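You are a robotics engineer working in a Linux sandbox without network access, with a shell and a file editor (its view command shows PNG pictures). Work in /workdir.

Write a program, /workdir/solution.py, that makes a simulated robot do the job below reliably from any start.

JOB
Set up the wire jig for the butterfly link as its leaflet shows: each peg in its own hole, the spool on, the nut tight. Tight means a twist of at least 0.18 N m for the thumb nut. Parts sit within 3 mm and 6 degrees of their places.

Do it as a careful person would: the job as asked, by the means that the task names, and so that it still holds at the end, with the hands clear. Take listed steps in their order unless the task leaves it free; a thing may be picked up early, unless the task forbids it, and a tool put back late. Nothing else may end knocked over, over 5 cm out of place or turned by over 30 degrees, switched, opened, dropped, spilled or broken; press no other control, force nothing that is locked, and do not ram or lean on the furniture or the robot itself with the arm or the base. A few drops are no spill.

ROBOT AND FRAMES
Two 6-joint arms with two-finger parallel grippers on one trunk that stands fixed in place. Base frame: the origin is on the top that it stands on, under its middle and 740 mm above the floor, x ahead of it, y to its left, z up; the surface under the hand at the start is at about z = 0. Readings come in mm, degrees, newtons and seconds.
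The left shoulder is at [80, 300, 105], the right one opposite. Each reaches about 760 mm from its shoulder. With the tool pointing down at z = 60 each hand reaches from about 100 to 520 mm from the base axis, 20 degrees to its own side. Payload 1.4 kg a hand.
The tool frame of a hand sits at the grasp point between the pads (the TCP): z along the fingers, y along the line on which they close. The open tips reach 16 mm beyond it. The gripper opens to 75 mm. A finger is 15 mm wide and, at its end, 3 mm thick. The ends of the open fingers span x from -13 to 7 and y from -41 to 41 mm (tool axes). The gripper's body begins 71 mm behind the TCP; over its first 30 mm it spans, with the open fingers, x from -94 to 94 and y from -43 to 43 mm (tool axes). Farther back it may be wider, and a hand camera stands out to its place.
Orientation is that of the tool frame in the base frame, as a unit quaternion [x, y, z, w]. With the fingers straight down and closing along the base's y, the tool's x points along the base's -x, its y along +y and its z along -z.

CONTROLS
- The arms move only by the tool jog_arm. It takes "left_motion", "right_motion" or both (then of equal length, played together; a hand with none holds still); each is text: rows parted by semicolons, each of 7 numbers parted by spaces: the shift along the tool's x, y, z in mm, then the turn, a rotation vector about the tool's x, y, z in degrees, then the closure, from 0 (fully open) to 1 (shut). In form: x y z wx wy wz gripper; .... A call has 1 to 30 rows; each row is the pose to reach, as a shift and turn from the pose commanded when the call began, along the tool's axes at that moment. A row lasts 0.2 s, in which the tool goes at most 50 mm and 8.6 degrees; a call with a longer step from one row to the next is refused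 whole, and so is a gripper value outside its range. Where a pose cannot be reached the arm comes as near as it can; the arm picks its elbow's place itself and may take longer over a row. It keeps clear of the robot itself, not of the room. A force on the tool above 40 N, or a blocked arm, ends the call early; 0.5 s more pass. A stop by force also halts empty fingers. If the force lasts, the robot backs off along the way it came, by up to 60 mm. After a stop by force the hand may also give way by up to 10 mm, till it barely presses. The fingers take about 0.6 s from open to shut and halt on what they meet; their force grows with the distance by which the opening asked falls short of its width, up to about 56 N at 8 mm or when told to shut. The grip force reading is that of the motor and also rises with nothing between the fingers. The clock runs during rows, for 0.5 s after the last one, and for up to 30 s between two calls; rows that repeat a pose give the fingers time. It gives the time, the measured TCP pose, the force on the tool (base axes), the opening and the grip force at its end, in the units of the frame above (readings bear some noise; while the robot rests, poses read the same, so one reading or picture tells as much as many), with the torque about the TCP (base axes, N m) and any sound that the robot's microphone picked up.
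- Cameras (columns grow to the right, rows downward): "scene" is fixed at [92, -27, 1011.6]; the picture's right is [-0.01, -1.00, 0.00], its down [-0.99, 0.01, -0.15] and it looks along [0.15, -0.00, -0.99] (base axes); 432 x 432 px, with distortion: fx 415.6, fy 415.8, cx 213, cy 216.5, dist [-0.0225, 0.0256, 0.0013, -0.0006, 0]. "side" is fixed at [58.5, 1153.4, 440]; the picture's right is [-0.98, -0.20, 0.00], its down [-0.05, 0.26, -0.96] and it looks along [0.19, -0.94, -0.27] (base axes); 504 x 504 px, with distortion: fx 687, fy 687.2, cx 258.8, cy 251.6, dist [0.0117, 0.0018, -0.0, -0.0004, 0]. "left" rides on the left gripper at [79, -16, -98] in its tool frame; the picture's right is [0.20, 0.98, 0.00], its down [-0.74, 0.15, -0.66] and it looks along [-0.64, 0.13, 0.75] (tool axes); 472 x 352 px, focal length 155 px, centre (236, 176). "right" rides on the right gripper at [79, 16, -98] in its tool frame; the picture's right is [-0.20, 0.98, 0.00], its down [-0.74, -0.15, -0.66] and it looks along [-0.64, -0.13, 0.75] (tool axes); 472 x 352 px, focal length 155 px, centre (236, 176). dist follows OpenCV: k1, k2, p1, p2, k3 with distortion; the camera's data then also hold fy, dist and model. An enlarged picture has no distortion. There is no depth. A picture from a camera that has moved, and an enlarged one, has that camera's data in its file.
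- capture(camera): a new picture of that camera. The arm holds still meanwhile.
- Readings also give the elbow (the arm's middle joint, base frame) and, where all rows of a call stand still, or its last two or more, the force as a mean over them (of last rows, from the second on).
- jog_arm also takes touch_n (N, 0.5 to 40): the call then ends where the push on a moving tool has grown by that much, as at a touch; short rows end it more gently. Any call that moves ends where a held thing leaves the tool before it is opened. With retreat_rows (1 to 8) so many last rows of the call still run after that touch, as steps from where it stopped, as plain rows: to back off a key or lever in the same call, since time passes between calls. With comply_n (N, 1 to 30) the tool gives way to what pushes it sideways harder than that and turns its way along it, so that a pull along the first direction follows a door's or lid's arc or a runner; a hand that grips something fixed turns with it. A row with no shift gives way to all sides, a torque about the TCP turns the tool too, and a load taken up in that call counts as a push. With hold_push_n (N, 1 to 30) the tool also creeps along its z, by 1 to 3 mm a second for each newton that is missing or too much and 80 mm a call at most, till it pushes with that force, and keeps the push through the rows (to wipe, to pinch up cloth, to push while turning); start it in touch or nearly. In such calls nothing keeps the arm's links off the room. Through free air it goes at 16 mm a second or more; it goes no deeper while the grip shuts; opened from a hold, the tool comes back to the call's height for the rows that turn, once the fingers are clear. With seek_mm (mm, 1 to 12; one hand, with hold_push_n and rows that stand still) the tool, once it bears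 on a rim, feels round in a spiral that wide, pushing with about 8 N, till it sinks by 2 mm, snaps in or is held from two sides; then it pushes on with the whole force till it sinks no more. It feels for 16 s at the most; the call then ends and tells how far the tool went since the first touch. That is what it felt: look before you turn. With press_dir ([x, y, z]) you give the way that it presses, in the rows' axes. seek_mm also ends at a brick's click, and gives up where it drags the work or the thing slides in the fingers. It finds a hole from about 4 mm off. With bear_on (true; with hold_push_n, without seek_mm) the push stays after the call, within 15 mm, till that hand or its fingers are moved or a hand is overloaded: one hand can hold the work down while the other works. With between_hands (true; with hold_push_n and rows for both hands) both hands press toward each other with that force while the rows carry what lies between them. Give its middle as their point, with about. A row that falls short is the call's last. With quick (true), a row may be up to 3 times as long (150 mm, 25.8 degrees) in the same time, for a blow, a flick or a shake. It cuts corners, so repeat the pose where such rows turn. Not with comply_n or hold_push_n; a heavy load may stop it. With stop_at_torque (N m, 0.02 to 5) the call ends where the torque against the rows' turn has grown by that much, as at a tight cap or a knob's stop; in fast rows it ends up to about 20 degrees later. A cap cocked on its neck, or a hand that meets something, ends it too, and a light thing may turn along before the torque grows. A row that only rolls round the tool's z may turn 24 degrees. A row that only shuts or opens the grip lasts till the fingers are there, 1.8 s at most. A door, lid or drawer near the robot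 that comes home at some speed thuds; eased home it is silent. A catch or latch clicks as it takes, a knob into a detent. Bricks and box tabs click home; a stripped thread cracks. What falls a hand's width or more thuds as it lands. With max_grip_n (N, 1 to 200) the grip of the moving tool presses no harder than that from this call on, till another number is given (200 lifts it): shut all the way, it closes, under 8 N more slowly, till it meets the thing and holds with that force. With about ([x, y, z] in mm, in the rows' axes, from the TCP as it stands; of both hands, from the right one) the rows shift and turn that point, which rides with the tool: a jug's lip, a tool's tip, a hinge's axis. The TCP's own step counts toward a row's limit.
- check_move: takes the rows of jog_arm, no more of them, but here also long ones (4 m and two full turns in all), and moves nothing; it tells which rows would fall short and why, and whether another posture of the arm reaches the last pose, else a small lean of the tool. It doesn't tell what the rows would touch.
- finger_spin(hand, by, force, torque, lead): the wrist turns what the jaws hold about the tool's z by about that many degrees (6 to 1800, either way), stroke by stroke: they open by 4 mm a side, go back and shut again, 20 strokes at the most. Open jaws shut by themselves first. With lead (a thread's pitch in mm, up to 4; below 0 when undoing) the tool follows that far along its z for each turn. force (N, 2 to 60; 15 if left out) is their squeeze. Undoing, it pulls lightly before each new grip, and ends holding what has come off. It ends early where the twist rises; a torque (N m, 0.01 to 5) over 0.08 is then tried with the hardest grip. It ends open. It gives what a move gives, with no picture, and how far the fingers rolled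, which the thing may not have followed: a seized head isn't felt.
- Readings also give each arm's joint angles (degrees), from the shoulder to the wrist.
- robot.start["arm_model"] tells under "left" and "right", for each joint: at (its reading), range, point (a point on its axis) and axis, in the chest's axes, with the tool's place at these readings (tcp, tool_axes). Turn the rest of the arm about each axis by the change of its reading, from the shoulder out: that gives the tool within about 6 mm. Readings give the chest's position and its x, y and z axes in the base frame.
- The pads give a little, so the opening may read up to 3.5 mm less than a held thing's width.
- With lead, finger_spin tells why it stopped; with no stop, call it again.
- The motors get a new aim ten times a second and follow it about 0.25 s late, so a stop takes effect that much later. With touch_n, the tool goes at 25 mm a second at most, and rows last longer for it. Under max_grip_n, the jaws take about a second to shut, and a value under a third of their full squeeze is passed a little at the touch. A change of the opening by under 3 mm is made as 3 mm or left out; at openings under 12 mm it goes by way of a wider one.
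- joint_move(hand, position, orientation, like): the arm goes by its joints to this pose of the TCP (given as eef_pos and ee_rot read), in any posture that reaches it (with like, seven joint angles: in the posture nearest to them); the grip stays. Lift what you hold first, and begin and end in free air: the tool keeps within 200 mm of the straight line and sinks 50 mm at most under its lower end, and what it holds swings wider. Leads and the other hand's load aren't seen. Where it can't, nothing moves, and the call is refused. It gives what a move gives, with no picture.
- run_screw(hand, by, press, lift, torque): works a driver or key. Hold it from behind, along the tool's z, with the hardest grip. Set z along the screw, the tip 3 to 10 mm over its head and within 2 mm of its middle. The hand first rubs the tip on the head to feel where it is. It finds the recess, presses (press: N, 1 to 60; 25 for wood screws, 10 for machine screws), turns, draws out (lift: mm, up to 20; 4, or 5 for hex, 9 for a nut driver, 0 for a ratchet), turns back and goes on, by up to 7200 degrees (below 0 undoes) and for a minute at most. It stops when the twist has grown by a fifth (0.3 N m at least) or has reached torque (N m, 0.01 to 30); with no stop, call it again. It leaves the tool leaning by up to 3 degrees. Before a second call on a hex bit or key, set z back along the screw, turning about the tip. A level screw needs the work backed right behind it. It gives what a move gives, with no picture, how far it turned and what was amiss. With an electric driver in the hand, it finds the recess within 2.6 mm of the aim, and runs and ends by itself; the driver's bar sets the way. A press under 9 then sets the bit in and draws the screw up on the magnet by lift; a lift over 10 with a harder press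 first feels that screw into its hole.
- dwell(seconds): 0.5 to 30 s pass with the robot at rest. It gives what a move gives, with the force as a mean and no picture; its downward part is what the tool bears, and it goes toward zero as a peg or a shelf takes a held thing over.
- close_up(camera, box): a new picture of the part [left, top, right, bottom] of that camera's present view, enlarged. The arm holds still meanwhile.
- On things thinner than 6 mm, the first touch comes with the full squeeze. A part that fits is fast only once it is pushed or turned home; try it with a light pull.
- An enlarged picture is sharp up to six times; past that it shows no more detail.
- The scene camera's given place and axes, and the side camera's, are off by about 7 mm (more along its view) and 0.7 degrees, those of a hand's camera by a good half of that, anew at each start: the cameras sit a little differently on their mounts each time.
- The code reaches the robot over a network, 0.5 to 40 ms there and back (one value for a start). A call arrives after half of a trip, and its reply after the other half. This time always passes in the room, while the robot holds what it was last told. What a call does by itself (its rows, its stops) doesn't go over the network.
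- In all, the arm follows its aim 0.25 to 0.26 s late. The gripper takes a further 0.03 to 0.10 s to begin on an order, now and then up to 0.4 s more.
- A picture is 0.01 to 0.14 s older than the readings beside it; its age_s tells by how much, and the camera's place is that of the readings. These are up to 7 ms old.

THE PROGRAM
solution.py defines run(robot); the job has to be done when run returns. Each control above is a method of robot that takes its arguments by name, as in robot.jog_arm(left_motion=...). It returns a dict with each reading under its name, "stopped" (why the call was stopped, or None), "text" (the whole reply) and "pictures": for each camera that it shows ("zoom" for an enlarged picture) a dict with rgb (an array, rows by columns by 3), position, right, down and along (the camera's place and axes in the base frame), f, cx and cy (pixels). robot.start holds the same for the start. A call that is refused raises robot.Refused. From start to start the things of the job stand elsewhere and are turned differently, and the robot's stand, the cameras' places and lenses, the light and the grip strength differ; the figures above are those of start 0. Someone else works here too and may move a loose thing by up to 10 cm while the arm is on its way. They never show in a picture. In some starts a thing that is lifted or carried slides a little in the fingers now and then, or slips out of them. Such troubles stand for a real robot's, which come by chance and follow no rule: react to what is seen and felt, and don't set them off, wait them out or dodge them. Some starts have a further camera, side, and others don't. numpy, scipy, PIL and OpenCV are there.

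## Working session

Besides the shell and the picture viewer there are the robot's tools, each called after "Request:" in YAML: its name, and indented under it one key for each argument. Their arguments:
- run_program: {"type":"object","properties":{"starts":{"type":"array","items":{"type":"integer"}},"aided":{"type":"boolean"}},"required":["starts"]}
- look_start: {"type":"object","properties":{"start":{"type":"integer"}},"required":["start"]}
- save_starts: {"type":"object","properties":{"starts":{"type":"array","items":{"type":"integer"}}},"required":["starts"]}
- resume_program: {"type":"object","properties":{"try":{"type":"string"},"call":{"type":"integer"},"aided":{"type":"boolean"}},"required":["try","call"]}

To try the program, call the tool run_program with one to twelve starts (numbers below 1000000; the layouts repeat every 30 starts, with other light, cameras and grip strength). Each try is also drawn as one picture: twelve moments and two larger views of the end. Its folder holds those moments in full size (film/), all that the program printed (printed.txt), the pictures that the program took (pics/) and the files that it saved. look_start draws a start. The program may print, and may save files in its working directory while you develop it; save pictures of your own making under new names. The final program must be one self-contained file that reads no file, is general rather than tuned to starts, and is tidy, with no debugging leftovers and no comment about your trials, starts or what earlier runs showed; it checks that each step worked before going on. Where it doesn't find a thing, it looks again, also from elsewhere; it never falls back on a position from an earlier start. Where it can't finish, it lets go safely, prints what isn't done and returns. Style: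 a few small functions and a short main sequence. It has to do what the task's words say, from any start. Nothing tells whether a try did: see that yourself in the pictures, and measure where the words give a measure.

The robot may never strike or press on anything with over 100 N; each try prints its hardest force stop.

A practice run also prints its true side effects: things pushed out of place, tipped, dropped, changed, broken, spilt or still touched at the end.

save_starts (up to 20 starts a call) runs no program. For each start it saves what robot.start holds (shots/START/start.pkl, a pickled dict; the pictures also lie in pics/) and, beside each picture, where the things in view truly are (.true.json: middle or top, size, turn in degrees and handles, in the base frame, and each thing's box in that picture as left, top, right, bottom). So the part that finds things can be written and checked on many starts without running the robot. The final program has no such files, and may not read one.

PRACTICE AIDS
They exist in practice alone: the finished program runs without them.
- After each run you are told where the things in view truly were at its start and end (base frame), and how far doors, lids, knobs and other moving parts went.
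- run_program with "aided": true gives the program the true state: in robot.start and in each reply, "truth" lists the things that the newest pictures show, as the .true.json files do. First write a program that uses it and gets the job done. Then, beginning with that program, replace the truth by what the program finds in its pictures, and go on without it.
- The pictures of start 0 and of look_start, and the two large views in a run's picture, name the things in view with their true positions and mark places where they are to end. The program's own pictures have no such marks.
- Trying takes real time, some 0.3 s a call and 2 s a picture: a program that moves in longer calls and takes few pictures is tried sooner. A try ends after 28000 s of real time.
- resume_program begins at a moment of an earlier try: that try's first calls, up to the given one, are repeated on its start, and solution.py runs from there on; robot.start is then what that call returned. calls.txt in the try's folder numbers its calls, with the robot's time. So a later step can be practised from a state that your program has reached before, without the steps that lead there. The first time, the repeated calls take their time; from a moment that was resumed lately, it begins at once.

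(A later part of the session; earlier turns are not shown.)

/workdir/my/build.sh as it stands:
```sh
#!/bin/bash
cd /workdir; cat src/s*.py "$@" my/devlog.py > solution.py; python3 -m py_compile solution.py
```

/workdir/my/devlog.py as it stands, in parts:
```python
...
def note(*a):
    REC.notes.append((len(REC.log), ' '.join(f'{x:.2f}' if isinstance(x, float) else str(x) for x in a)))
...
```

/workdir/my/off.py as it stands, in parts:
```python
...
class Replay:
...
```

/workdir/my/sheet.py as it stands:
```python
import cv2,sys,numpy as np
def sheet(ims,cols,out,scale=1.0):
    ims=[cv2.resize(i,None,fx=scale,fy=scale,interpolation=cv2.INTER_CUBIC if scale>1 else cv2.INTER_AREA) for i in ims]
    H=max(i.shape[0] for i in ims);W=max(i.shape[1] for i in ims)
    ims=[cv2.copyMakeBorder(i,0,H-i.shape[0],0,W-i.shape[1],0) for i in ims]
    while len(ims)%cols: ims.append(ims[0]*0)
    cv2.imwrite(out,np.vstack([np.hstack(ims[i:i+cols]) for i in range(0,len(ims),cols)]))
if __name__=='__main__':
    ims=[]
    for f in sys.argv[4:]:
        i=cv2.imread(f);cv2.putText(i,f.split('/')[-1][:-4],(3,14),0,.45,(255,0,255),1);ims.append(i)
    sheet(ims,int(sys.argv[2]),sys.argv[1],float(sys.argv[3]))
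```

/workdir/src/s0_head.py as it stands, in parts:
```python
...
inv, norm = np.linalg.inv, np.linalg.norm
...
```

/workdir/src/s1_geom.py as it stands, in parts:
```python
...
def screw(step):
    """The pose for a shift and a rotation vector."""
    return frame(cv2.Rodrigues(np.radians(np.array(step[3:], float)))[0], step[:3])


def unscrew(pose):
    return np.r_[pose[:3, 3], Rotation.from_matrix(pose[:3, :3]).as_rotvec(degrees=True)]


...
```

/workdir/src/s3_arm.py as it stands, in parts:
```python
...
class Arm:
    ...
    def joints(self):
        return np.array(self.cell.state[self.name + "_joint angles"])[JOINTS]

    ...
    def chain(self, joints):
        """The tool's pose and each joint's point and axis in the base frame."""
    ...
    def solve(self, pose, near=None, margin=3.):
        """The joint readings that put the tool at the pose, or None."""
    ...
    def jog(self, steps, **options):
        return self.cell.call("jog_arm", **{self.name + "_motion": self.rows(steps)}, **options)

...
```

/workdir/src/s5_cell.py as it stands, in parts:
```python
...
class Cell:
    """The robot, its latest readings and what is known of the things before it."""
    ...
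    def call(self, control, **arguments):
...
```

```bash
cd /workdir && ls runs | tail; cat my/t.py; for d in runs/011*; do echo $d; ls $d; cat $d/notes.txt | cut -c1-220; done
```

```text
010_start12
010_start14
010_start16
010_start17
010_start3
010_start30
010_start5
010_start9
011_start0
011_start7
exec(open('/workdir/my/off.py').read())
rb=Replay(sys.argv[1]);cell=Cell(rb);a=cell.arms[0];cmd=a.reading;q=a.joints.copy();qc=q.copy()
for i,(n,k,r) in enumerate(rb.log):
    if 'left_motion' in k:
        rows=k['left_motion'].split(';');row=np.array(rows[-1].split(),float)[:6];cmd=cmd@screw(row);cell.state=r
        q2=a.solve(cmd,a.joints,margin=-5)
        if int(sys.argv[2])<=i<int(sys.argv[3]): print(i+1,len(rows),'dc',(q2-qc).round(2),'dq',(a.joints-q).round(1),'err',(q2-a.joints).round(2))
        q,qc=a.joints.copy(),q2
runs/011_start0
calls.txt
film
film.png
head.pkl
log000.pkl
log001.pkl
notes.txt
pics
printed.txt
shots0.jpg
solution.py
50 survey blue [([150.0, 147.0, 30.0], 0, 1.31), ([223.0, -119.0, 20.0], 0, 1.23), ([37.0, -101.0, 20.0], 0, 1.2), ([1.0, -122.0, 20.0], 0, 1.13)]
53 survey red [([49.0, 96.0, 30.0], 0, 1.34), ([243.0, 146.0, 30.0], 0, 1.36), ([340.0, -35.0, 11.0], 165, 0.47)]
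55 survey spool [([-150.0, 136.0, 25.0], 0, 1.63), ([-173.0, -260.0, 25.0], 30, 0.52)]
58 survey yellow [([82.0, 151.0, 30.0], 0, 1.39), ([338.0, -39.0, 9.0], 180, 1.26), ([-179.0, -88.0, 30.0], 0, 0.96)]
60 survey nut [([-184.0, -87.0, 20.0], 0, 1.46), ([-196.0, -21.0, 21.0], 15, 0.59)]
62 survey collar [([-197.0, -20.0, 14.0], 0, 1.61), ([-249.0, -264.0, 16.0], 75, 0.58)]
62 plan blue [   1.34 -122.04   20.  ] 0 left cost 0.98 0.04 hold [ 0.5  0.  12. ] [-0.  0. -1.] open 27.00 [ 58.73   6.05 110.44  66.59  89.69  -5.19]
65 sight blue [   2.55 -122.57   17.97] moved [ 1.21 -0.53 -2.03] tilt 0.03 turned 0.03 score 1.53
72 sight blue [   1.75 -122.21   18.37] moved [-0.8   0.36  0.4 ] tilt 0.02 turned 0.05 score 1.65
76 sight blue [   2.99 -121.94   18.46] moved [1.24 0.27 0.08] tilt 0.09 turned 0.07 score 1.63
78 closing [ 0.81  0.08 -0.74] [-0.01 -0.   -1.  ]
81 held [ 0.82  0.36 11.77] moved [-0.49  0.36  0.51] axis [-0.01  0.   -1.  ] turned 0.28 score 1.09 open 12.90
83 held [ 0.59  0.43 12.83] moved [-0.24  0.07  1.07] axis [-0.01  0.01 -1.  ] turned 0.26 score 1.19 open 12.80
84 jig 30 [-0.05  1.3  -0.11  0.29 -0.3  -0.13]
86 hover [ 0.01  0.9  17.18] [-1.2, 2.2, -0.6]
87 jig 30 [ 0.24  1.36  0.06  0.06  0.13 -0.17]
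93 hover [-1.72 -1.48 14.43] [1.5, -2.1, 0.0]
94 jig 28 [-0.58 -0.05  0.7  -0.14  0.02  0.  ]
99 hover [ 0.33 -0.21 13.47] [-1.3, 1.0, -0.7]
100 down 11.00 [ 0.4  -0.06 12.66] [-0.3, 0.8, -0.8] None
101 down 9.00 [-0.55 -0.88 11.09] [0.1, 0.0, 0.4] None
102 down 7.00 [-2.21 -2.47  8.98] [0.2, -1.2, 1.2] None
103 down 5.00 [-1.38 -2.52  7.82] [1.0, -0.9, 6.2] None
104 down 3.00 [-1.97 -1.9   7.52] [0.7, -1.8, 11.2] None
105 down 1.00 [-2.1  -1.88  7.28] [2.1, -2.2, 13.7] None
106 down -1.00 [-2.51 -1.69  7.07] [2.6, -1.9, 17.8] None
107 down -3.00 [-2.19 -2.4   6.4 ] [2.0, -2.5, 22.8] None
110 sight blue [35.7  16.98 42.85] moved [ 3.2  16.98  5.85] tilt 12.61 turned 12.61 score 0.00
110 Traceback (most recent call last):
  File "solution.py", line 1303, in run
    try: _run(REC)
         ~~~~^^^^^
  File "solution.py", line 1275, in run
    install(cell, seat)
    ~~~~~~~^^^^^^^^^^^^
  File "solution.py", line 1256, in install
    return insert(arm, seat)
  File "solution.py", line 1245, in insert
    seen = sight_part(arm, seat, 14, axes_near(UP))
  File "solution.py", line 1128, in sight_part
    raise Trouble(f"the {part.kind} is not where it was")
<run_path>.Trouble: the blue is not where it was

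runs/011_start7
calls.txt
film
film.png
head.pkl
log000.pkl
log001.pkl
log002.pkl
notes.txt
pics
printed.txt
shots0.jpg
solution.py
51 survey blue [([8.0, -81.0, 30.0], 0, 1.22), ([328.0, 32.0, 20.0], 0, 1.18), ([122.0, -136.0, 20.0], 0, 1.16), ([192.0, 186.0, 30.0], 0, 1.2)]
54 survey red [([73.0, 80.0, 30.0], 0, 1.34), ([272.0, 117.0, 20.0], 0, 1.21), ([32.0, 197.0, 15.0], 45, 0.52)]
56 survey spool [([-147.0, 128.0, 25.0], 0, 1.6), ([496.0, -203.0, 25.0], 90, 0.29)]
59 survey yellow [([240.0, -22.0, 45.0], 0, 1.25), ([30.0, 187.0, 30.0], 0, 1.32), ([-192.0, -53.0, 22.0], 165, 0.83)]
61 survey nut [([-193.0, -53.0, 20.0], 0, 1.27), ([-267.0, -4.0, 11.0], 15, 0.49)]
63 survey collar [([-268.0, -4.0, 4.0], 0, 1.4), ([422.0, -233.0, 15.0], 60, 0.53)]
63 plan blue [ 121.5  -135.68   20.  ] 0 left cost 0.57 0.04 hold [ 0.5  0.  12. ] [-0.  0. -1.] open 27.00 [78.78 37.7  66.01 74.06 88.79 -5.28]
67 sight blue [ 123.9  -137.6    18.25] moved [ 2.39 -1.92 -1.75] tilt 0.04 turned 0.04 score 1.48
71 sight blue [ 123.79 -139.04   19.16] moved [-0.11 -1.45  0.91] tilt 0.03 turned 0.07 score 1.57
82 sight blue [ 122.05 -139.09   21.11] moved [-1.74 -0.04  1.94] tilt 0.04 turned 0.03 score 1.47
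84 closing [-0.55  0.55 -0.51] [ 0. -0. -1.]
87 held [-0.81  0.69 10.94] moved [-0.76  0.69 -0.55] axis [ 0.01  0.01 -1.  ] turned 0.60 score 0.93 open 12.90
89 held [-0.89  0.69 10.95] moved [-0.08 -0.    0.01] axis [-0.    0.01 -1.  ] turned 0.41 score 1.06 open 12.90
90 jig 27 [-1.08  1.23 -0.23 -0.01 -0.31 -0.06]
91 hover [ 0.07  0.21 18.86] [0.5, 0.9, 1.2]
92 jig 29 [-0.15  0.33 -0.18  0.18  0.25  0.11]
98 hover [-0.46 -1.01 14.2 ] [-1.2, 1.0, -0.2]
99 jig 29 [-0.32  0.51  0.57  0.05 -0.09 -0.17]
99 hover [-0.39 -0.41 13.63] [-1.2, 1.0, -0.2]
100 down 11.00 [-0.14  0.26 12.83] [-0.6, -0.3, 0.3] None
101 down 9.00 [-0.23  0.33 11.14] [-0.3, 0.1, 1.1] None
102 down 7.00 [-0.24  0.52  9.34] [-0.1, 0.3, 0.7] None
103 down 5.00 [-0.35  0.51  7.84] [-0.4, 0.6, 1.2] None
104 down 3.00 [0.38 1.22 5.92] [-0.3, 0.1, 1.6] None
105 down 1.00 [0.79 0.96 3.94] [-0.5, -0.9, 1.3] None
106 down -1.00 [0.51 1.13 0.91] [0.0, -0.9, 0.6] None
107 down -3.00 [ 0.42  1.09 -1.38] [0.8, -0.1, 0.8] None
110 sight blue [32.56  1.96 35.26] moved [ 0.06  1.96 -1.74] tilt 0.06 turned 0.06 score 1.66
110 plan blue [  7.55 -81.31  30.  ] 0 left cost 0.96 0.16 hold [ 0.5  0.  12. ] [-0. -0. -1.] open 27.00 [64.66 15.55 96.13 66.08 88.79 -4.39]
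113 sight blue [  5.56 -84.3   32.37] moved [-1.99 -3.    2.37] tilt 0.15 turned 0.15 score 1.71
119 sight blue [  5.72 -84.11  31.07] moved [ 0.16  0.19 -1.3 ] tilt 0.18 turned 0.03 score 1.70
125 sight blue [  5.21 -84.28  31.1 ] moved [-0.51 -0.17  0.03] tilt 0.16 turned 0.12 score 1.58
126 closing [ 0.34 -0.1   0.25] [-0. -0. -1.]
129 held [-1.6   0.69 14.61] moved [-2.43  0.69  2.36] axis [-0.01 -0.   -1.  ] turned 0.37 score 0.87 open 13.10
131 held [-2.51  0.93 15.78] moved [-0.92  0.24  1.17] axis [-0.02  0.   -1.  ] turned 0.72 score 1.01 open 13.10
132 jig 32 [-0.79  1.89 -0.63  0.   -0.23 -0.18]
136 hover [ 0.52  0.2  17.46] [2.4, -2.5, 0.0]
137 jig 33 [-1.27  0.71  1.09  0.11  0.06 -0.11]
143 hover [-0.44 -0.46 12.83] [0.6, -1.8, -0.2]
144 jig 33 [ 0.44 -0.82 -0.4  -0.01  0.03  0.03]
149 hover [-0.32  0.37 13.2 ] [-1.8, 1.2, -0.6]
150 down 11.00 [-1.21 -0.13 12.54] [-0.2, -0.7, 0.8] None
151 down 9.00 [-2.03  0.1  11.14] [0.2, -0.4, 0.2] None
152 down 7.00 [-2.09 -0.34  8.94] [0.1, -0.9, 0.5] None
153 down 5.00 [-1.85  0.02  7.83] [-0.1, 0.7, 1.1] None
154 down 3.00 [-1.61  0.06  7.35] [0.8, -1.6, 9.0] None
155 down 1.00 [-1.72 -0.23  6.63] [2.5, -2.2, 14.7] None
156 down -1.00 [-1.97 -0.23  6.12] [1.3, -2.3, 17.1] None
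157 down -3.00 [-2.11 -0.38  5.82] [1.8, -3.0, 18.8] None
160 sight blue [42.16 36.47 54.4 ] moved [ 9.66  0.47 17.4 ] tilt 22.40 turned 22.40 score 0.25
160 Traceback (most recent call last):
  File "solution.py", line 1303, in run
    try: _run(REC)
         ~~~~^^^^^
  File "solution.py", line 1275, in run
    install(cell, seat)
    ~~~~~~~^^^^^^^^^^^^
  File "solution.py", line 1256, in install
    return insert(arm, seat)
  File "solution.py", line 1245, in insert
    seen = sight_part(arm, seat, 14, axes_near(UP))
  File "solution.py", line 1128, in sight_part
    raise Trouble(f"the {part.kind} is not where it was")
<run_path>.Trouble: the blue is not where it was
```

```bash
cd /workdir && cat > my/e1.py <<'EOF'
def run(robot):
    cell = Cell(robot)
    rng = np.random.default_rng(1)
    for arm in cell.arms:
        cmd = arm.reading
        def go(steps):
            nonlocal cmd
            arm.jog(steps); cmd = cmd @ screw(np.round(steps[-1], 3))
        def state():
            qc = arm.solve(cmd, arm.joints, margin=-5); q = arm.solve(arm.reading, arm.joints, margin=-5)
            return qc, q
        def dq(d, rows=1, still=0):
            qc, q = state()
            step = unscrew(inv(arm.chain(qc)[0]) @ arm.chain(qc + d)[0])
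            go([step * (i + 1) / rows for i in range(rows)] + [step] * still)
            qc2, q2 = state()
            note(arm.name, f"t={cell.state['time']:.1f}", 'dc', qc2 - qc, 'dq', q2 - q, 'err', qc2 - q2)
        dq(np.array([-10 * arm.side, -5, 15, -12, 0, 0.]), 8)
        for sign in (1, -1):
            dq(sign * np.array([3, -3, 3, -3, 3, 3.]), 2)
            for t in (.5, .5, .5, 1, 1, 2, 4, 8):
                cell.call('dwell', seconds=t); qc, q = state(); note(f"  t={cell.state['time']:.1f}", qc - q, (cmd - arm.reading)[:3, 3])
        for sign in (1, -1):
            for k in range(12): dq(sign * np.array([1, -1, 1, -1, 1, 1.]) * .25)
        for sign in (1, -1):
            for k in range(4): dq(sign * np.array([1, -1, 1, -1, 1, 1.]) * .8, 1, 4)
EOF
my/build.sh my/e1.py
```

```text
(no output)
```

Request:
run_program:
  starts: [0]

```text
start 0: the program ran to its end; ended at 153 s after 102 calls; force stops 0; side effects: none; picture: runs/012_start0/film.png
truly, at the start (base frame, mm): small blue peg middle [166.0, -132.0, 15.0], turned -131.0 degrees; small blue peg middle [197.0, 52.0, 15.0], turned 40.0 degrees; small blue peg middle [436.0, -78.0, 25.0], turned -22.0 degrees; small blue peg middle [178.0, 88.0, 15.0], turned 149.0 degrees; medium red peg middle [392.0, 26.0, 25.0], turned 8.0 degrees; medium red peg middle [429.0, -171.0, 25.0], turned 71.0 degrees; large yellow peg middle [238.0, -253.0, 15.0], turned 32.0 degrees; large yellow peg middle [445.0, -10.0, 25.0], turned 154.0 degrees; copper wire spool middle [446.0, 221.0, 25.0], turned 96.0 degrees; brake collar middle [293.0, 279.0, 15.0], turned -116.0 degrees; thumb nut middle [226.0, 271.0, 17.0], turned -6.0 degrees; teal t-shirt middle [308.0, -470.0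, 36.0], its own corners (two of the hem, then the upper outer ends) [[307.0, -549.0, 5.0], [304.0, -476.0, 5.0], [410.0, -427.0, 5.0], [228.0, -519.0, 5.0]], the middle of its top edge [337.0, -387.0, 9.0], 20% lying open; white basket middle [317.0, -473.0, 43.0], turned -4.0 degrees; wire jig middle [300.0, 82.0, 46.0], turned -94.0 degrees; short white ring cone middle [638.0, -325.0, 28.0], turned -94.0 degrees; tall white ring cone middle [671.0, -282.0, 40.0], turned -94.0 degrees
truly, at the end (base frame, mm): small blue peg middle [166.0, -132.0, 15.0], turned -131.0 degrees; small blue peg middle [197.0, 52.0, 15.0], turned 40.0 degrees; small blue peg middle [436.0, -78.0, 25.0], turned -22.0 degrees; small blue peg middle [178.0, 88.0, 15.0], turned 149.0 degrees; medium red peg middle [392.0, 26.0, 25.0], turned 8.0 degrees; medium red peg middle [429.0, -171.0, 25.0], turned 71.0 degrees; large yellow peg middle [238.0, -253.0, 15.0], turned 32.0 degrees; large yellow peg middle [445.0, -10.0, 25.0], turned 154.0 degrees; copper wire spool middle [446.0, 221.0, 25.0], turned 96.0 degrees; brake collar middle [293.0, 279.0, 15.0], turned -116.0 degrees; thumb nut middle [226.0, 271.0, 17.0], turned -6.0 degrees; teal t-shirt middle [308.0, -470.0, 36.0], its own corners (two of the hem, then the upper outer ends) [[307.0, -549.0, 5.0], [304.0, -476.0, 5.0], [410.0, -427.0, 5.0], [228.0, -519.0, 5.0]], the middle of its top edge [337.0, -387.0, 9.0], 20% lying open; white basket middle [317.0, -473.0, 43.0], turned -4.0 degrees; short white ring cone middle [638.0, -325.0, 28.0], turned -94.0 degrees; green project board middle [349.0, 71.0, 13.0], turned -94.0 degrees; wire jig middle [300.0, 82.0, 46.0], turned -94.0 degrees
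```

```bash
cd /workdir && cat runs/012*/notes.txt | head -56
```

```text
1 left t=2.1 dc [-10.    -5.    14.99 -11.99   0.     0.  ] dq [ -9.94  -4.84  15.11 -11.51   0.1    0.4 ] err [-0.06 -0.16 -0.12 -0.49 -0.1  -0.4 ]
2 left t=3.1 dc [ 3.   -3.    3.01 -3.01  3.    3.  ] dq [ 2.98 -2.9   2.86 -3.01  2.06  2.11] err [-0.05 -0.26  0.03 -0.48  0.85  0.49]
3   t=4.1 [-0.11 -0.24 -0.02 -0.11  0.49  0.22] [0.38 1.95 1.32]
4   t=5.1 [-0.11 -0.23 -0.   -0.13  0.49  0.22] [0.38 1.95 1.22]
5   t=6.1 [-0.11 -0.23 -0.   -0.13  0.49  0.22] [0.38 1.95 1.22]
6   t=7.6 [-0.11 -0.23 -0.   -0.13  0.49  0.22] [0.38 1.95 1.22]
7   t=9.1 [-0.11 -0.23 -0.   -0.13  0.49  0.22] [0.38 1.95 1.22]
8   t=11.7 [-0.11 -0.23 -0.   -0.13  0.49  0.22] [0.38 1.95 1.22]
9   t=16.2 [-0.11 -0.23 -0.   -0.13  0.49  0.22] [0.38 1.95 1.22]
10   t=24.7 [-0.11 -0.23 -0.   -0.13  0.49  0.22] [0.38 1.95 1.22]
11 left t=25.7 dc [-3.  3. -3.  3. -3. -3.] dq [-3.1   2.29 -2.52  2.   -2.05 -1.98] err [-0.01  0.48 -0.48  0.87 -0.45 -0.8 ]
12   t=26.7 [-0.05  0.2  -0.17  0.37 -0.49 -0.84] [-0.79 -0.59 -0.22]
13   t=27.7 [-0.05  0.2  -0.17  0.37 -0.49 -0.84] [-0.79 -0.59 -0.22]
14   t=28.8 [-0.05  0.2  -0.17  0.37 -0.49 -0.84] [-0.79 -0.59 -0.22]
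15   t=30.3 [-0.05  0.2  -0.17  0.37 -0.49 -0.84] [-0.79 -0.59 -0.22]
16   t=31.8 [-0.05  0.2  -0.17  0.37 -0.49 -0.84] [-0.79 -0.59 -0.22]
17   t=34.3 [-0.05  0.2  -0.17  0.37 -0.49 -0.84] [-0.79 -0.59 -0.22]
18   t=38.8 [-0.05  0.2  -0.17  0.37 -0.49 -0.84] [-0.79 -0.59 -0.22]
19   t=47.3 [-0.05  0.2  -0.17  0.37 -0.49 -0.84] [-0.79 -0.59 -0.22]
20 left t=48.0 dc [ 0.25 -0.25  0.25 -0.25  0.25  0.25] dq [0. 0. 0. 0. 0. 0.] err [ 0.2  -0.05  0.08  0.13 -0.23 -0.59]
21 left t=48.8 dc [ 0.25 -0.25  0.25 -0.25  0.25  0.25] dq [ 0.24 -0.09  0.25 -0.05  0.01 -0.1 ] err [ 0.21 -0.21  0.08 -0.08  0.   -0.24]
22 left t=49.5 dc [ 0.25 -0.25  0.25 -0.25  0.25  0.25] dq [ 0.23 -0.28  0.35 -0.07  0.01  0.01] err [ 0.22 -0.18 -0.02 -0.25  0.25  0.01]
23 left t=50.2 dc [ 0.25 -0.25  0.25 -0.25  0.25  0.25] dq [ 0.33 -0.04  0.07 -0.04  0.12  0.09] err [ 0.14 -0.39  0.16 -0.46  0.37  0.16]
24 left t=50.9 dc [ 0.25 -0.25  0.25 -0.25  0.25  0.25] dq [ 0.14 -0.41  0.37 -0.3  -0.02 -0.09] err [ 0.25 -0.24  0.04 -0.41  0.64  0.51]
25 left t=51.6 dc [ 0.25 -0.25  0.25 -0.25  0.25  0.25] dq [ 0.45  0.07 -0.09 -0.12  0.47  0.32] err [ 0.05 -0.55  0.38 -0.54  0.42  0.43]
26 left t=52.3 dc [ 0.25 -0.25  0.25 -0.25  0.25  0.25] dq [ 0.12 -0.47  0.56 -0.43 -0.01  0.12] err [ 0.18 -0.34  0.07 -0.36  0.68  0.56]
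27 left t=53.1 dc [ 0.25 -0.25  0.25 -0.25  0.25  0.25] dq [ 0.45  0.09 -0.13  0.01  0.48  0.32] err [-0.02 -0.68  0.44 -0.62  0.45  0.5 ]
28 left t=53.8 dc [ 0.25 -0.25  0.25 -0.25  0.25  0.25] dq [ 0.12 -0.48  0.5  -0.48  0.1   0.11] err [ 0.11 -0.45  0.2  -0.39  0.59  0.63]
29 left t=54.5 dc [ 0.25 -0.25  0.25 -0.25  0.25  0.25] dq [ 0.25 -0.39  0.37 -0.33  0.35  0.24] err [ 0.11 -0.31  0.08 -0.31  0.49  0.64]
30 left t=55.2 dc [ 0.25 -0.25  0.25 -0.25  0.26  0.25] dq [ 0.14 -0.01  0.03 -0.13  0.12  0.14] err [ 0.23 -0.55  0.3  -0.43  0.63  0.76]
31 left t=55.9 dc [ 0.25 -0.25  0.25 -0.25  0.24  0.25] dq [ 0.36 -0.41  0.47 -0.4   0.36  0.22] err [ 0.11 -0.39  0.08 -0.28  0.52  0.78]
32 left t=56.7 dc [-0.25  0.25 -0.25  0.25 -0.24 -0.25] dq [-0.26 -0.03 -0.31 -0.11  0.09  0.07] err [ 0.13 -0.1   0.15  0.08  0.18  0.46]
33 left t=57.5 dc [-0.25  0.25 -0.25  0.25 -0.25 -0.25] dq [-0.13 -0.   -0.02  0.02 -0.01 -0.01] err [ 0.    0.15 -0.08  0.31 -0.06  0.22]
34 left t=58.2 dc [-0.25  0.25 -0.25  0.25 -0.25 -0.25] dq [-0.38  0.19 -0.09  0.   -0.12  0.09] err [ 0.14  0.21 -0.24  0.56 -0.19 -0.12]
35 left t=58.9 dc [-0.25  0.25 -0.25  0.25 -0.25 -0.25] dq [-0.01  0.2  -0.27  0.19  0.   -0.  ] err [-0.11  0.26 -0.22  0.62 -0.44 -0.36]
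36 left t=59.6 dc [-0.25  0.25 -0.25  0.25 -0.25 -0.25] dq [-0.22  0.22 -0.09  0.1  -0.12 -0.1 ] err [-0.13  0.3  -0.39  0.78 -0.57 -0.51]
37 left t=60.3 dc [-0.25  0.25 -0.25  0.25 -0.25 -0.25] dq [-0.36  0.56 -0.53  0.56 -0.46 -0.35] err [-0.02 -0.02 -0.1   0.47 -0.36 -0.41]
38 left t=61.0 dc [-0.25  0.25 -0.25  0.25 -0.25 -0.25] dq [-0.22  0.04 -0.01 -0.03 -0.01 -0.1 ] err [-0.05  0.18 -0.34  0.75 -0.6  -0.56]
39 left t=61.8 dc [-0.25  0.25 -0.25  0.25 -0.25 -0.25] dq [-0.19  0.09  0.    0.03 -0.35 -0.06] err [-0.11  0.34 -0.59  0.96 -0.5  -0.75]
40 left t=62.5 dc [-0.25  0.26 -0.26  0.26 -0.25 -0.25] dq [-0.33  0.58 -0.78  0.56 -0.34 -0.2 ] err [-0.03  0.01 -0.06  0.66 -0.41 -0.8 ]
41 left t=63.2 dc [-0.25  0.25 -0.25  0.25 -0.25 -0.25] dq [-0.23  0.19 -0.19  0.35 -0.22 -0.22] err [-0.06  0.07 -0.12  0.55 -0.43 -0.83]
42 left t=63.9 dc [-0.25  0.25 -0.25  0.25 -0.25 -0.25] dq [-0.24 -0.03  0.06  0.11 -0.35 -0.23] err [-0.07  0.36 -0.43  0.69 -0.34 -0.85]
43 left t=64.6 dc [-0.25  0.26 -0.26  0.26 -0.25 -0.25] dq [-0.14  0.05 -0.13  0.09 -0.12 -0.14] err [-0.18  0.56 -0.55  0.86 -0.46 -0.97]
44 left t=66.1 dc [ 0.8 -0.8  0.8 -0.8  0.8  0.8] dq [ 0.52 -0.13  0.39 -0.16  0.14 -0.05] err [ 0.1  -0.1  -0.15  0.21  0.2  -0.11]
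45 left t=67.7 dc [ 0.8  -0.8   0.79 -0.79  0.8   0.8 ] dq [ 0.91 -0.17  0.12  0.14  0.5   0.31] err [-0.01 -0.73  0.52 -0.72  0.5   0.37]
46 left t=69.2 dc [ 0.8  -0.8   0.81 -0.81  0.8   0.8 ] dq [ 0.79 -1.23  1.32 -1.37  0.91  0.76] err [ 0.   -0.3   0.01 -0.15  0.39  0.42]
47 left t=70.7 dc [ 0.8 -0.8  0.8 -0.8  0.8  0.8] dq [ 0.68 -0.44  0.38 -0.39  0.5   0.65] err [ 0.13 -0.66  0.43 -0.56  0.7   0.57]
48 left t=72.2 dc [-0.8  0.8 -0.8  0.8 -0.8 -0.8] dq [-0.47  0.03 -0.35 -0.03 -0.15 -0.12] err [-0.21  0.11 -0.02  0.27  0.05 -0.11]
49 left t=73.7 dc [-0.8  0.8 -0.8  0.8 -0.8 -0.8] dq [-0.91  0.88 -0.66  0.57 -0.37 -0.31] err [-0.1   0.02 -0.16  0.49 -0.39 -0.6 ]
50 left t=75.2 dc [-0.8  0.8 -0.8  0.8 -0.8 -0.8] dq [-0.69  0.56 -0.7   0.83 -0.47 -0.55] err [-0.21  0.26 -0.26  0.46 -0.72 -0.85]
51 left t=76.8 dc [-0.8   0.79 -0.8   0.79 -0.8  -0.8 ] dq [-0.78  0.9  -0.86  0.69 -0.92 -0.75] err [-0.23  0.15 -0.2   0.57 -0.6  -0.9 ]
52 right t=78.9 dc [ 10.    -4.99  14.99 -11.99   0.     0.  ] dq [  9.88  -4.3   14.38 -11.16  -0.1    0.14] err [ 0.12 -0.69  0.61 -0.82  0.1  -0.13]
53 right t=79.8 dc [ 3.   -3.01  3.01 -3.01  3.    3.  ] dq [ 2.95 -3.48  3.76 -3.46  2.35  2.05] err [ 0.18 -0.22 -0.14 -0.37  0.75  0.82]
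54   t=80.8 [ 0.08 -0.18 -0.14 -0.02  0.32  0.52] [0.78 0.1  1.51]
55   t=81.8 [ 0.08 -0.18 -0.14 -0.02  0.32  0.52] [0.78 0.1  1.51]
56   t=82.8 [ 0.08 -0.18 -0.14 -0.02  0.32  0.52] [0.78 0.1  1.51]
```

```bash
cd /workdir && cat > my/t.py <<'EOF'
exec(open('/workdir/my/off.py').read())
rb=Replay(sys.argv[1]);cell=Cell(rb);a=cell.arms[int(sys.argv[4])];cmd=a.reading;q=a.joints.copy();qc=q.copy();p=a.reading
for i,(n,k,r) in enumerate(rb.log):
    c0=cmd
    if a.name+'_motion' in k:
        rows=k[a.name+'_motion'].split(';');row=np.array(rows[-1].split(),float)[:6];cmd=cmd@screw(row)
    if 'time' in r:
        cell.state=r
        q2=a.solve(cmd,a.joints,margin=-5)
        if int(sys.argv[2])<=i<int(sys.argv[3]): print(i+1,'dq',(a.joints-q).round(1),'dC',(cmd-c0)[:3,3].round(1),'dP',(a.reading-p)[:3,3].round(1),'E',(cmd-a.reading)[:3,3].round(1),unscrew(inv(a.reading)@cmd)[3:].round(1),(a.chain(a.joints)[0]-a.reading)[:3,3].round(1))
        q,qc,p=a.joints.copy(),q2,a.reading
EOF
python3 my/t.py 012_start0 0 3 0;python3 my/t.py 012_start0 10 12 0; python3 my/t.py 012_start0 19 51 0; python3 - <<'EOF'
exec(open('/workdir/my/off.py').read())
rb=Replay('012_start0');print(rb.log[24][2]['text']);print(rb.log[24][2]['pictures'].keys())
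EOF
```

```text
1 dq [ -9.9  -4.9  15.1 -11.4   0.1   0.4] dC [-16.5  57.  -36.5] dP [-19.   56.2 -37.5] E [2.5 0.8 1. ] [ 0.1 -0.8  0.3] [0.1 0.  0.1]
2 dq [ 3.  -2.9  2.8 -3.   2.1  2.1] dC [  1.3 -10.7   3. ] dP [  2.1 -12.4   2.8] E [1.7 2.5 1.1] [-0.8 -0.8 -0.6] [0.3 0.1 0.4]
3 dq [ 0.   0.   0.1 -0.4  0.3  0.3] dC [0. 0. 0.] dP [ 1.3  0.6 -0.2] E [0.4 1.9 1.3] [-0.5 -0.4 -0.3] [0.2 0.3 0. ]
11 dq [-3.1  2.3 -2.5  2.  -2.  -1.9] dC [-1.3 10.7 -2.9] dP [ 0.6 13.5 -1.5] E [-1.5 -0.9 -0.2] [0.4 0.9 0.8] [ 0.   0.4 -0.2]
12 dq [ 0.1  0.2 -0.3  0.4  0.  -0.2] dC [0. 0. 0.] dP [-0.7 -0.3  0. ] E [-0.8 -0.6 -0.2] [0.5 0.4 0.8] [0.4 0.2 0.1]
20 dq [0. 0. 0. 0. 0. 0.] dC [ 0.1 -0.9  0.2] dP [0. 0. 0.] E [-0.7 -1.5  0. ] [0.2 0.2 0.8] [0.4 0.2 0.1]
21 dq [ 0.2 -0.1  0.3  0.   0.1  0.1] dC [ 0.1 -0.9  0.2] dP [-0.7 -1.4 -0.5] E [ 0.1 -1.   0.8] [ 0.  -0.2  0.4] [-0.   0.5 -0. ]
22 dq [ 0.3 -0.3  0.3 -0.1  0.   0. ] dC [ 0.1 -0.9  0.2] dP [-1.  -1.5  0.1] E [ 1.3 -0.4  0.9] [-0.2 -0.5  0.2] [0.4 0.1 0.3]
23 dq [0.3 0.  0.  0.  0.1 0. ] dC [ 0.1 -0.9  0.2] dP [ 0.1 -1.6 -0.1] E [1.3 0.4 1.2] [-0.3 -0.7 -0. ] [0.5 0.3 0.4]
24 dq [ 0.2 -0.3  0.4 -0.3  0.   0. ] dC [ 0.1 -0.9  0.2] dP [-0.2 -0.8  0.6] E [1.6 0.3 0.9] [-0.6 -0.6 -0.3] [ 0.4 -0.1 -0.3]
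25 dq [ 0.4  0.   0.  -0.1  0.4  0.2] dC [ 0.1 -0.9  0.2] dP [ 1.1 -1.3 -0.1] E [0.6 0.7 1.2] [-0.4 -0.7 -0.4] [-0.1  0.  -0.3]
26 dq [ 0.1 -0.4  0.4 -0.4  0.1  0.2] dC [ 0.1 -0.9  0.2] dP [-0.5 -0.9  0.1] E [1.2 0.7 1.4] [-0.6 -0.7 -0.4] [0.4 0.5 0. ]
27 dq [ 0.4  0.   0.  -0.1  0.4  0.3] dC [ 0.1 -0.9  0.2] dP [ 0.7 -1.3  0. ] E [0.6 1.1 1.6] [-0.4 -0.9 -0.5] [ 0.3  0.5 -0. ]
28 dq [ 0.2 -0.4  0.4 -0.3  0.1  0.1] dC [ 0.1 -0.9  0.2] dP [-0.1 -0.5  0.4] E [0.8 0.7 1.5] [-0.6 -0.7 -0.5] [0.1 0.  0. ]
29 dq [ 0.2 -0.4  0.4 -0.4  0.3  0.2] dC [ 0.1 -0.9  0.3] dP [-0.1 -0.6  0.5] E [1.  0.4 1.2] [-0.5 -0.6 -0.5] [ 0.2  0.2 -0.1]
30 dq [ 0.1 -0.1  0.1 -0.2  0.1  0.2] dC [ 0.1 -0.9  0.3] dP [ 0.5 -0.5 -0.1] E [0.6 0.  1.6] [-0.6 -0.7 -0.6] [0.1 0.3 0.1]
31 dq [ 0.4 -0.4  0.4 -0.3  0.4  0.2] dC [ 0.1 -0.9  0.3] dP [-0.2 -1.2  0.2] E [0.9 0.3 1.6] [-0.5 -0.6 -0.7] [0.  0.2 0.3]
32 dq [-0.3  0.1 -0.4 -0.1  0.   0.1] dC [-0.1  0.9 -0.3] dP [1.7 1.9 1.4] E [-0.9 -0.7 -0. ] [-0.2  0.1 -0.3] [ 0.3  0.2 -0.1]
33 dq [-0.1 -0.1  0.   0.   0.   0. ] dC [-0.1  0.9 -0.3] dP [-0.1  0.7  0.1] E [-0.9 -0.5 -0.4] [ 0.   0.4 -0.2] [0.4 0.1 0.4]
34 dq [-0.4  0.2  0.   0.   0.   0. ] dC [-0.1  0.9 -0.3] dP [ 0.1  1.8 -0.7] E [-1.1 -1.4  0.1] [0.2 0.5 0.3] [-0.1  0.5 -0. ]
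35 dq [ 0.   0.2 -0.3  0.2 -0.1  0. ] dC [-0.1  0.9 -0.2] dP [0.4 0.1 0.1] E [-1.6 -0.6 -0.3] [0.4 0.7 0.3] [0.  0.2 0.1]
36 dq [-0.2  0.1  0.   0.   0.  -0.1] dC [-0.1  0.9 -0.2] dP [-0.2  1.  -0.8] E [-1.5 -0.7  0.3] [0.5 0.7 0.4] [0.  0.4 0.3]
37 dq [-0.3  0.6 -0.5  0.5 -0.4 -0.2] dC [-0.1  0.9 -0.2] dP [-0.2  1.  -0.7] E [-1.4 -0.8  0.7] [0.3 0.4 0.4] [ 0.2  0.1 -0. ]
38 dq [-0.3  0.1 -0.1  0.1 -0.1 -0.1] dC [-0.1  0.9 -0.2] dP [ 0.   1.3 -0.2] E [-1.5 -1.2  0.7] [0.6 0.6 0.5] [-0.   0.3  0.1]
39 dq [-0.2  0.1  0.   0.  -0.4 -0.2] dC [-0.1  0.9 -0.2] dP [-0.2  0.1 -0.5] E [-1.4 -0.4  0.9] [0.5 0.7 0.6] [0.1 0.4 0. ]
40 dq [-0.3  0.7 -0.9  0.6 -0.3 -0.2] dC [-0.1  0.9 -0.2] dP [0.9 1.2 0.2] E [-2.4 -0.8  0.5] [0.4 0.6 0.8] [ 0.5  0.4 -0.1]
41 dq [-0.2  0.   0.   0.3 -0.2 -0.2] dC [-0.1  0.9 -0.2] dP [-0.8  0.7 -0.1] E [-1.8 -0.6  0.4] [0.4 0.5 0.8] [-0.1  0.2  0.1]
42 dq [-0.2  0.   0.   0.1 -0.4 -0.2] dC [-0.1  0.9 -0.2] dP [-0.8  0.4  0. ] E [-1.1 -0.1  0.1] [0.3 0.6 0.8] [ 0.2 -0.1  0.2]
43 dq [-0.2  0.1 -0.1  0.1 -0.1 -0.2] dC [-0.1  0.9 -0.2] dP [0.1 0.6 0.3] E [-1.3  0.2 -0.4] [0.4 0.9 0.8] [-0.   0.3 -0.2]
44 dq [ 0.5 -0.1  0.2  0.   0.1  0.1] dC [ 0.4 -2.8  0.8] dP [-0.7 -2.7 -0.9] E [-0.2  0.1  1.2] [-0.2 -0.   0.2] [0.2 0.2 0.4]
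45 dq [ 0.9 -0.3  0.4 -0.1  0.5  0.3] dC [ 0.3 -2.8  0.8] dP [-0.5 -4.1  0.5] E [0.6 1.3 1.5] [-0.5 -0.9 -0.4] [-0.   0.2 -0.1]
46 dq [ 0.8 -1.1  1.1 -1.2  0.9  0.7] dC [ 0.3 -2.8  0.8] dP [ 0.4 -2.4  0.8] E [0.5 0.9 1.5] [-0.4 -0.5 -0.4] [0.2 0.2 0.2]
47 dq [ 0.7 -0.5  0.5 -0.5  0.5  0.5] dC [ 0.3 -2.8  0.8] dP [ 0.4 -2.9  0.7] E [0.5 0.9 1.6] [-0.6 -0.8 -0.5] [ 0.2  0.2 -0. ]
48 dq [-0.4  0.1 -0.4  0.1 -0.1  0. ] dC [-0.3  2.8 -0.8] dP [1.4 2.5 1.2] E [-1.3  1.3 -0.4] [-0.1  0.4 -0.1] [-0.1 -0.1 -0.2]
49 dq [-1.   0.8 -0.6  0.4 -0.4 -0.3] dC [-0.3  2.8 -0.8] dP [-0.2  4.4 -1.9] E [-1.4 -0.3  0.7] [0.4 0.4 0.5] [ 0.3  0.3 -0. ]
50 dq [-0.7  0.6 -0.7  0.9 -0.4 -0.6] dC [-0.3  2.8 -0.8] dP [-0.9  2.9  0.1] E [-0.8 -0.3 -0.2] [0.7 0.5 0.6] [-0.1  0.6 -0.2]
51 dq [-0.8  1.  -1.   0.8 -1.  -0.7] dC [-0.4  2.8 -0.8] dP [ 0.4  2.5 -1.2] E [-1.6  0.   0.3] [0.6 0.5 0.7] [ 0.1  0.4 -0.1]
time: 51.6
left_eef_pos: [383.4, 347.1, 93.6]
left_ee_rot: [-0.088, 0.996, 0.007, 0.028]
left_ft_force: [1.7, 0.5, 0.2]
left_moment: [-0.06, 0.03, 0.0]
left_opening: 75.0
left_gripper_force: 0.1
left_joint angles: [-8.2, 18.9, 0.0, 89.2, 68.7, 90.6, 1.8]
left_elbow: [163.9, 315.0, 355.0]
right_eef_pos: [399.4, -297.1, 130.6]
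right_ee_rot: [0.004, 1.0, 0.004, 0.003]
right_ft_force: [0.7, 0.5, 0.3]
right_moment: [-0.03, 0.02, -0.02]
right_opening: 75.0
right_gripper_force: 0.1
right_joint angles: [0.2, 24.8, 0.0, 72.9, 81.9, 89.5, 0.7]
right_elbow: [190.9, -300.1, 345.0]
left joints allow a turn about the tool's z of: [120.0, -120.0]
chest position: [0.1, 0.2, 105.0]
chest axes: [[1.0, 0.0, 0.0], [0.0, 1.0, 0.0], [0.0, 0.0, 1.0]]
dict_keys([])
```

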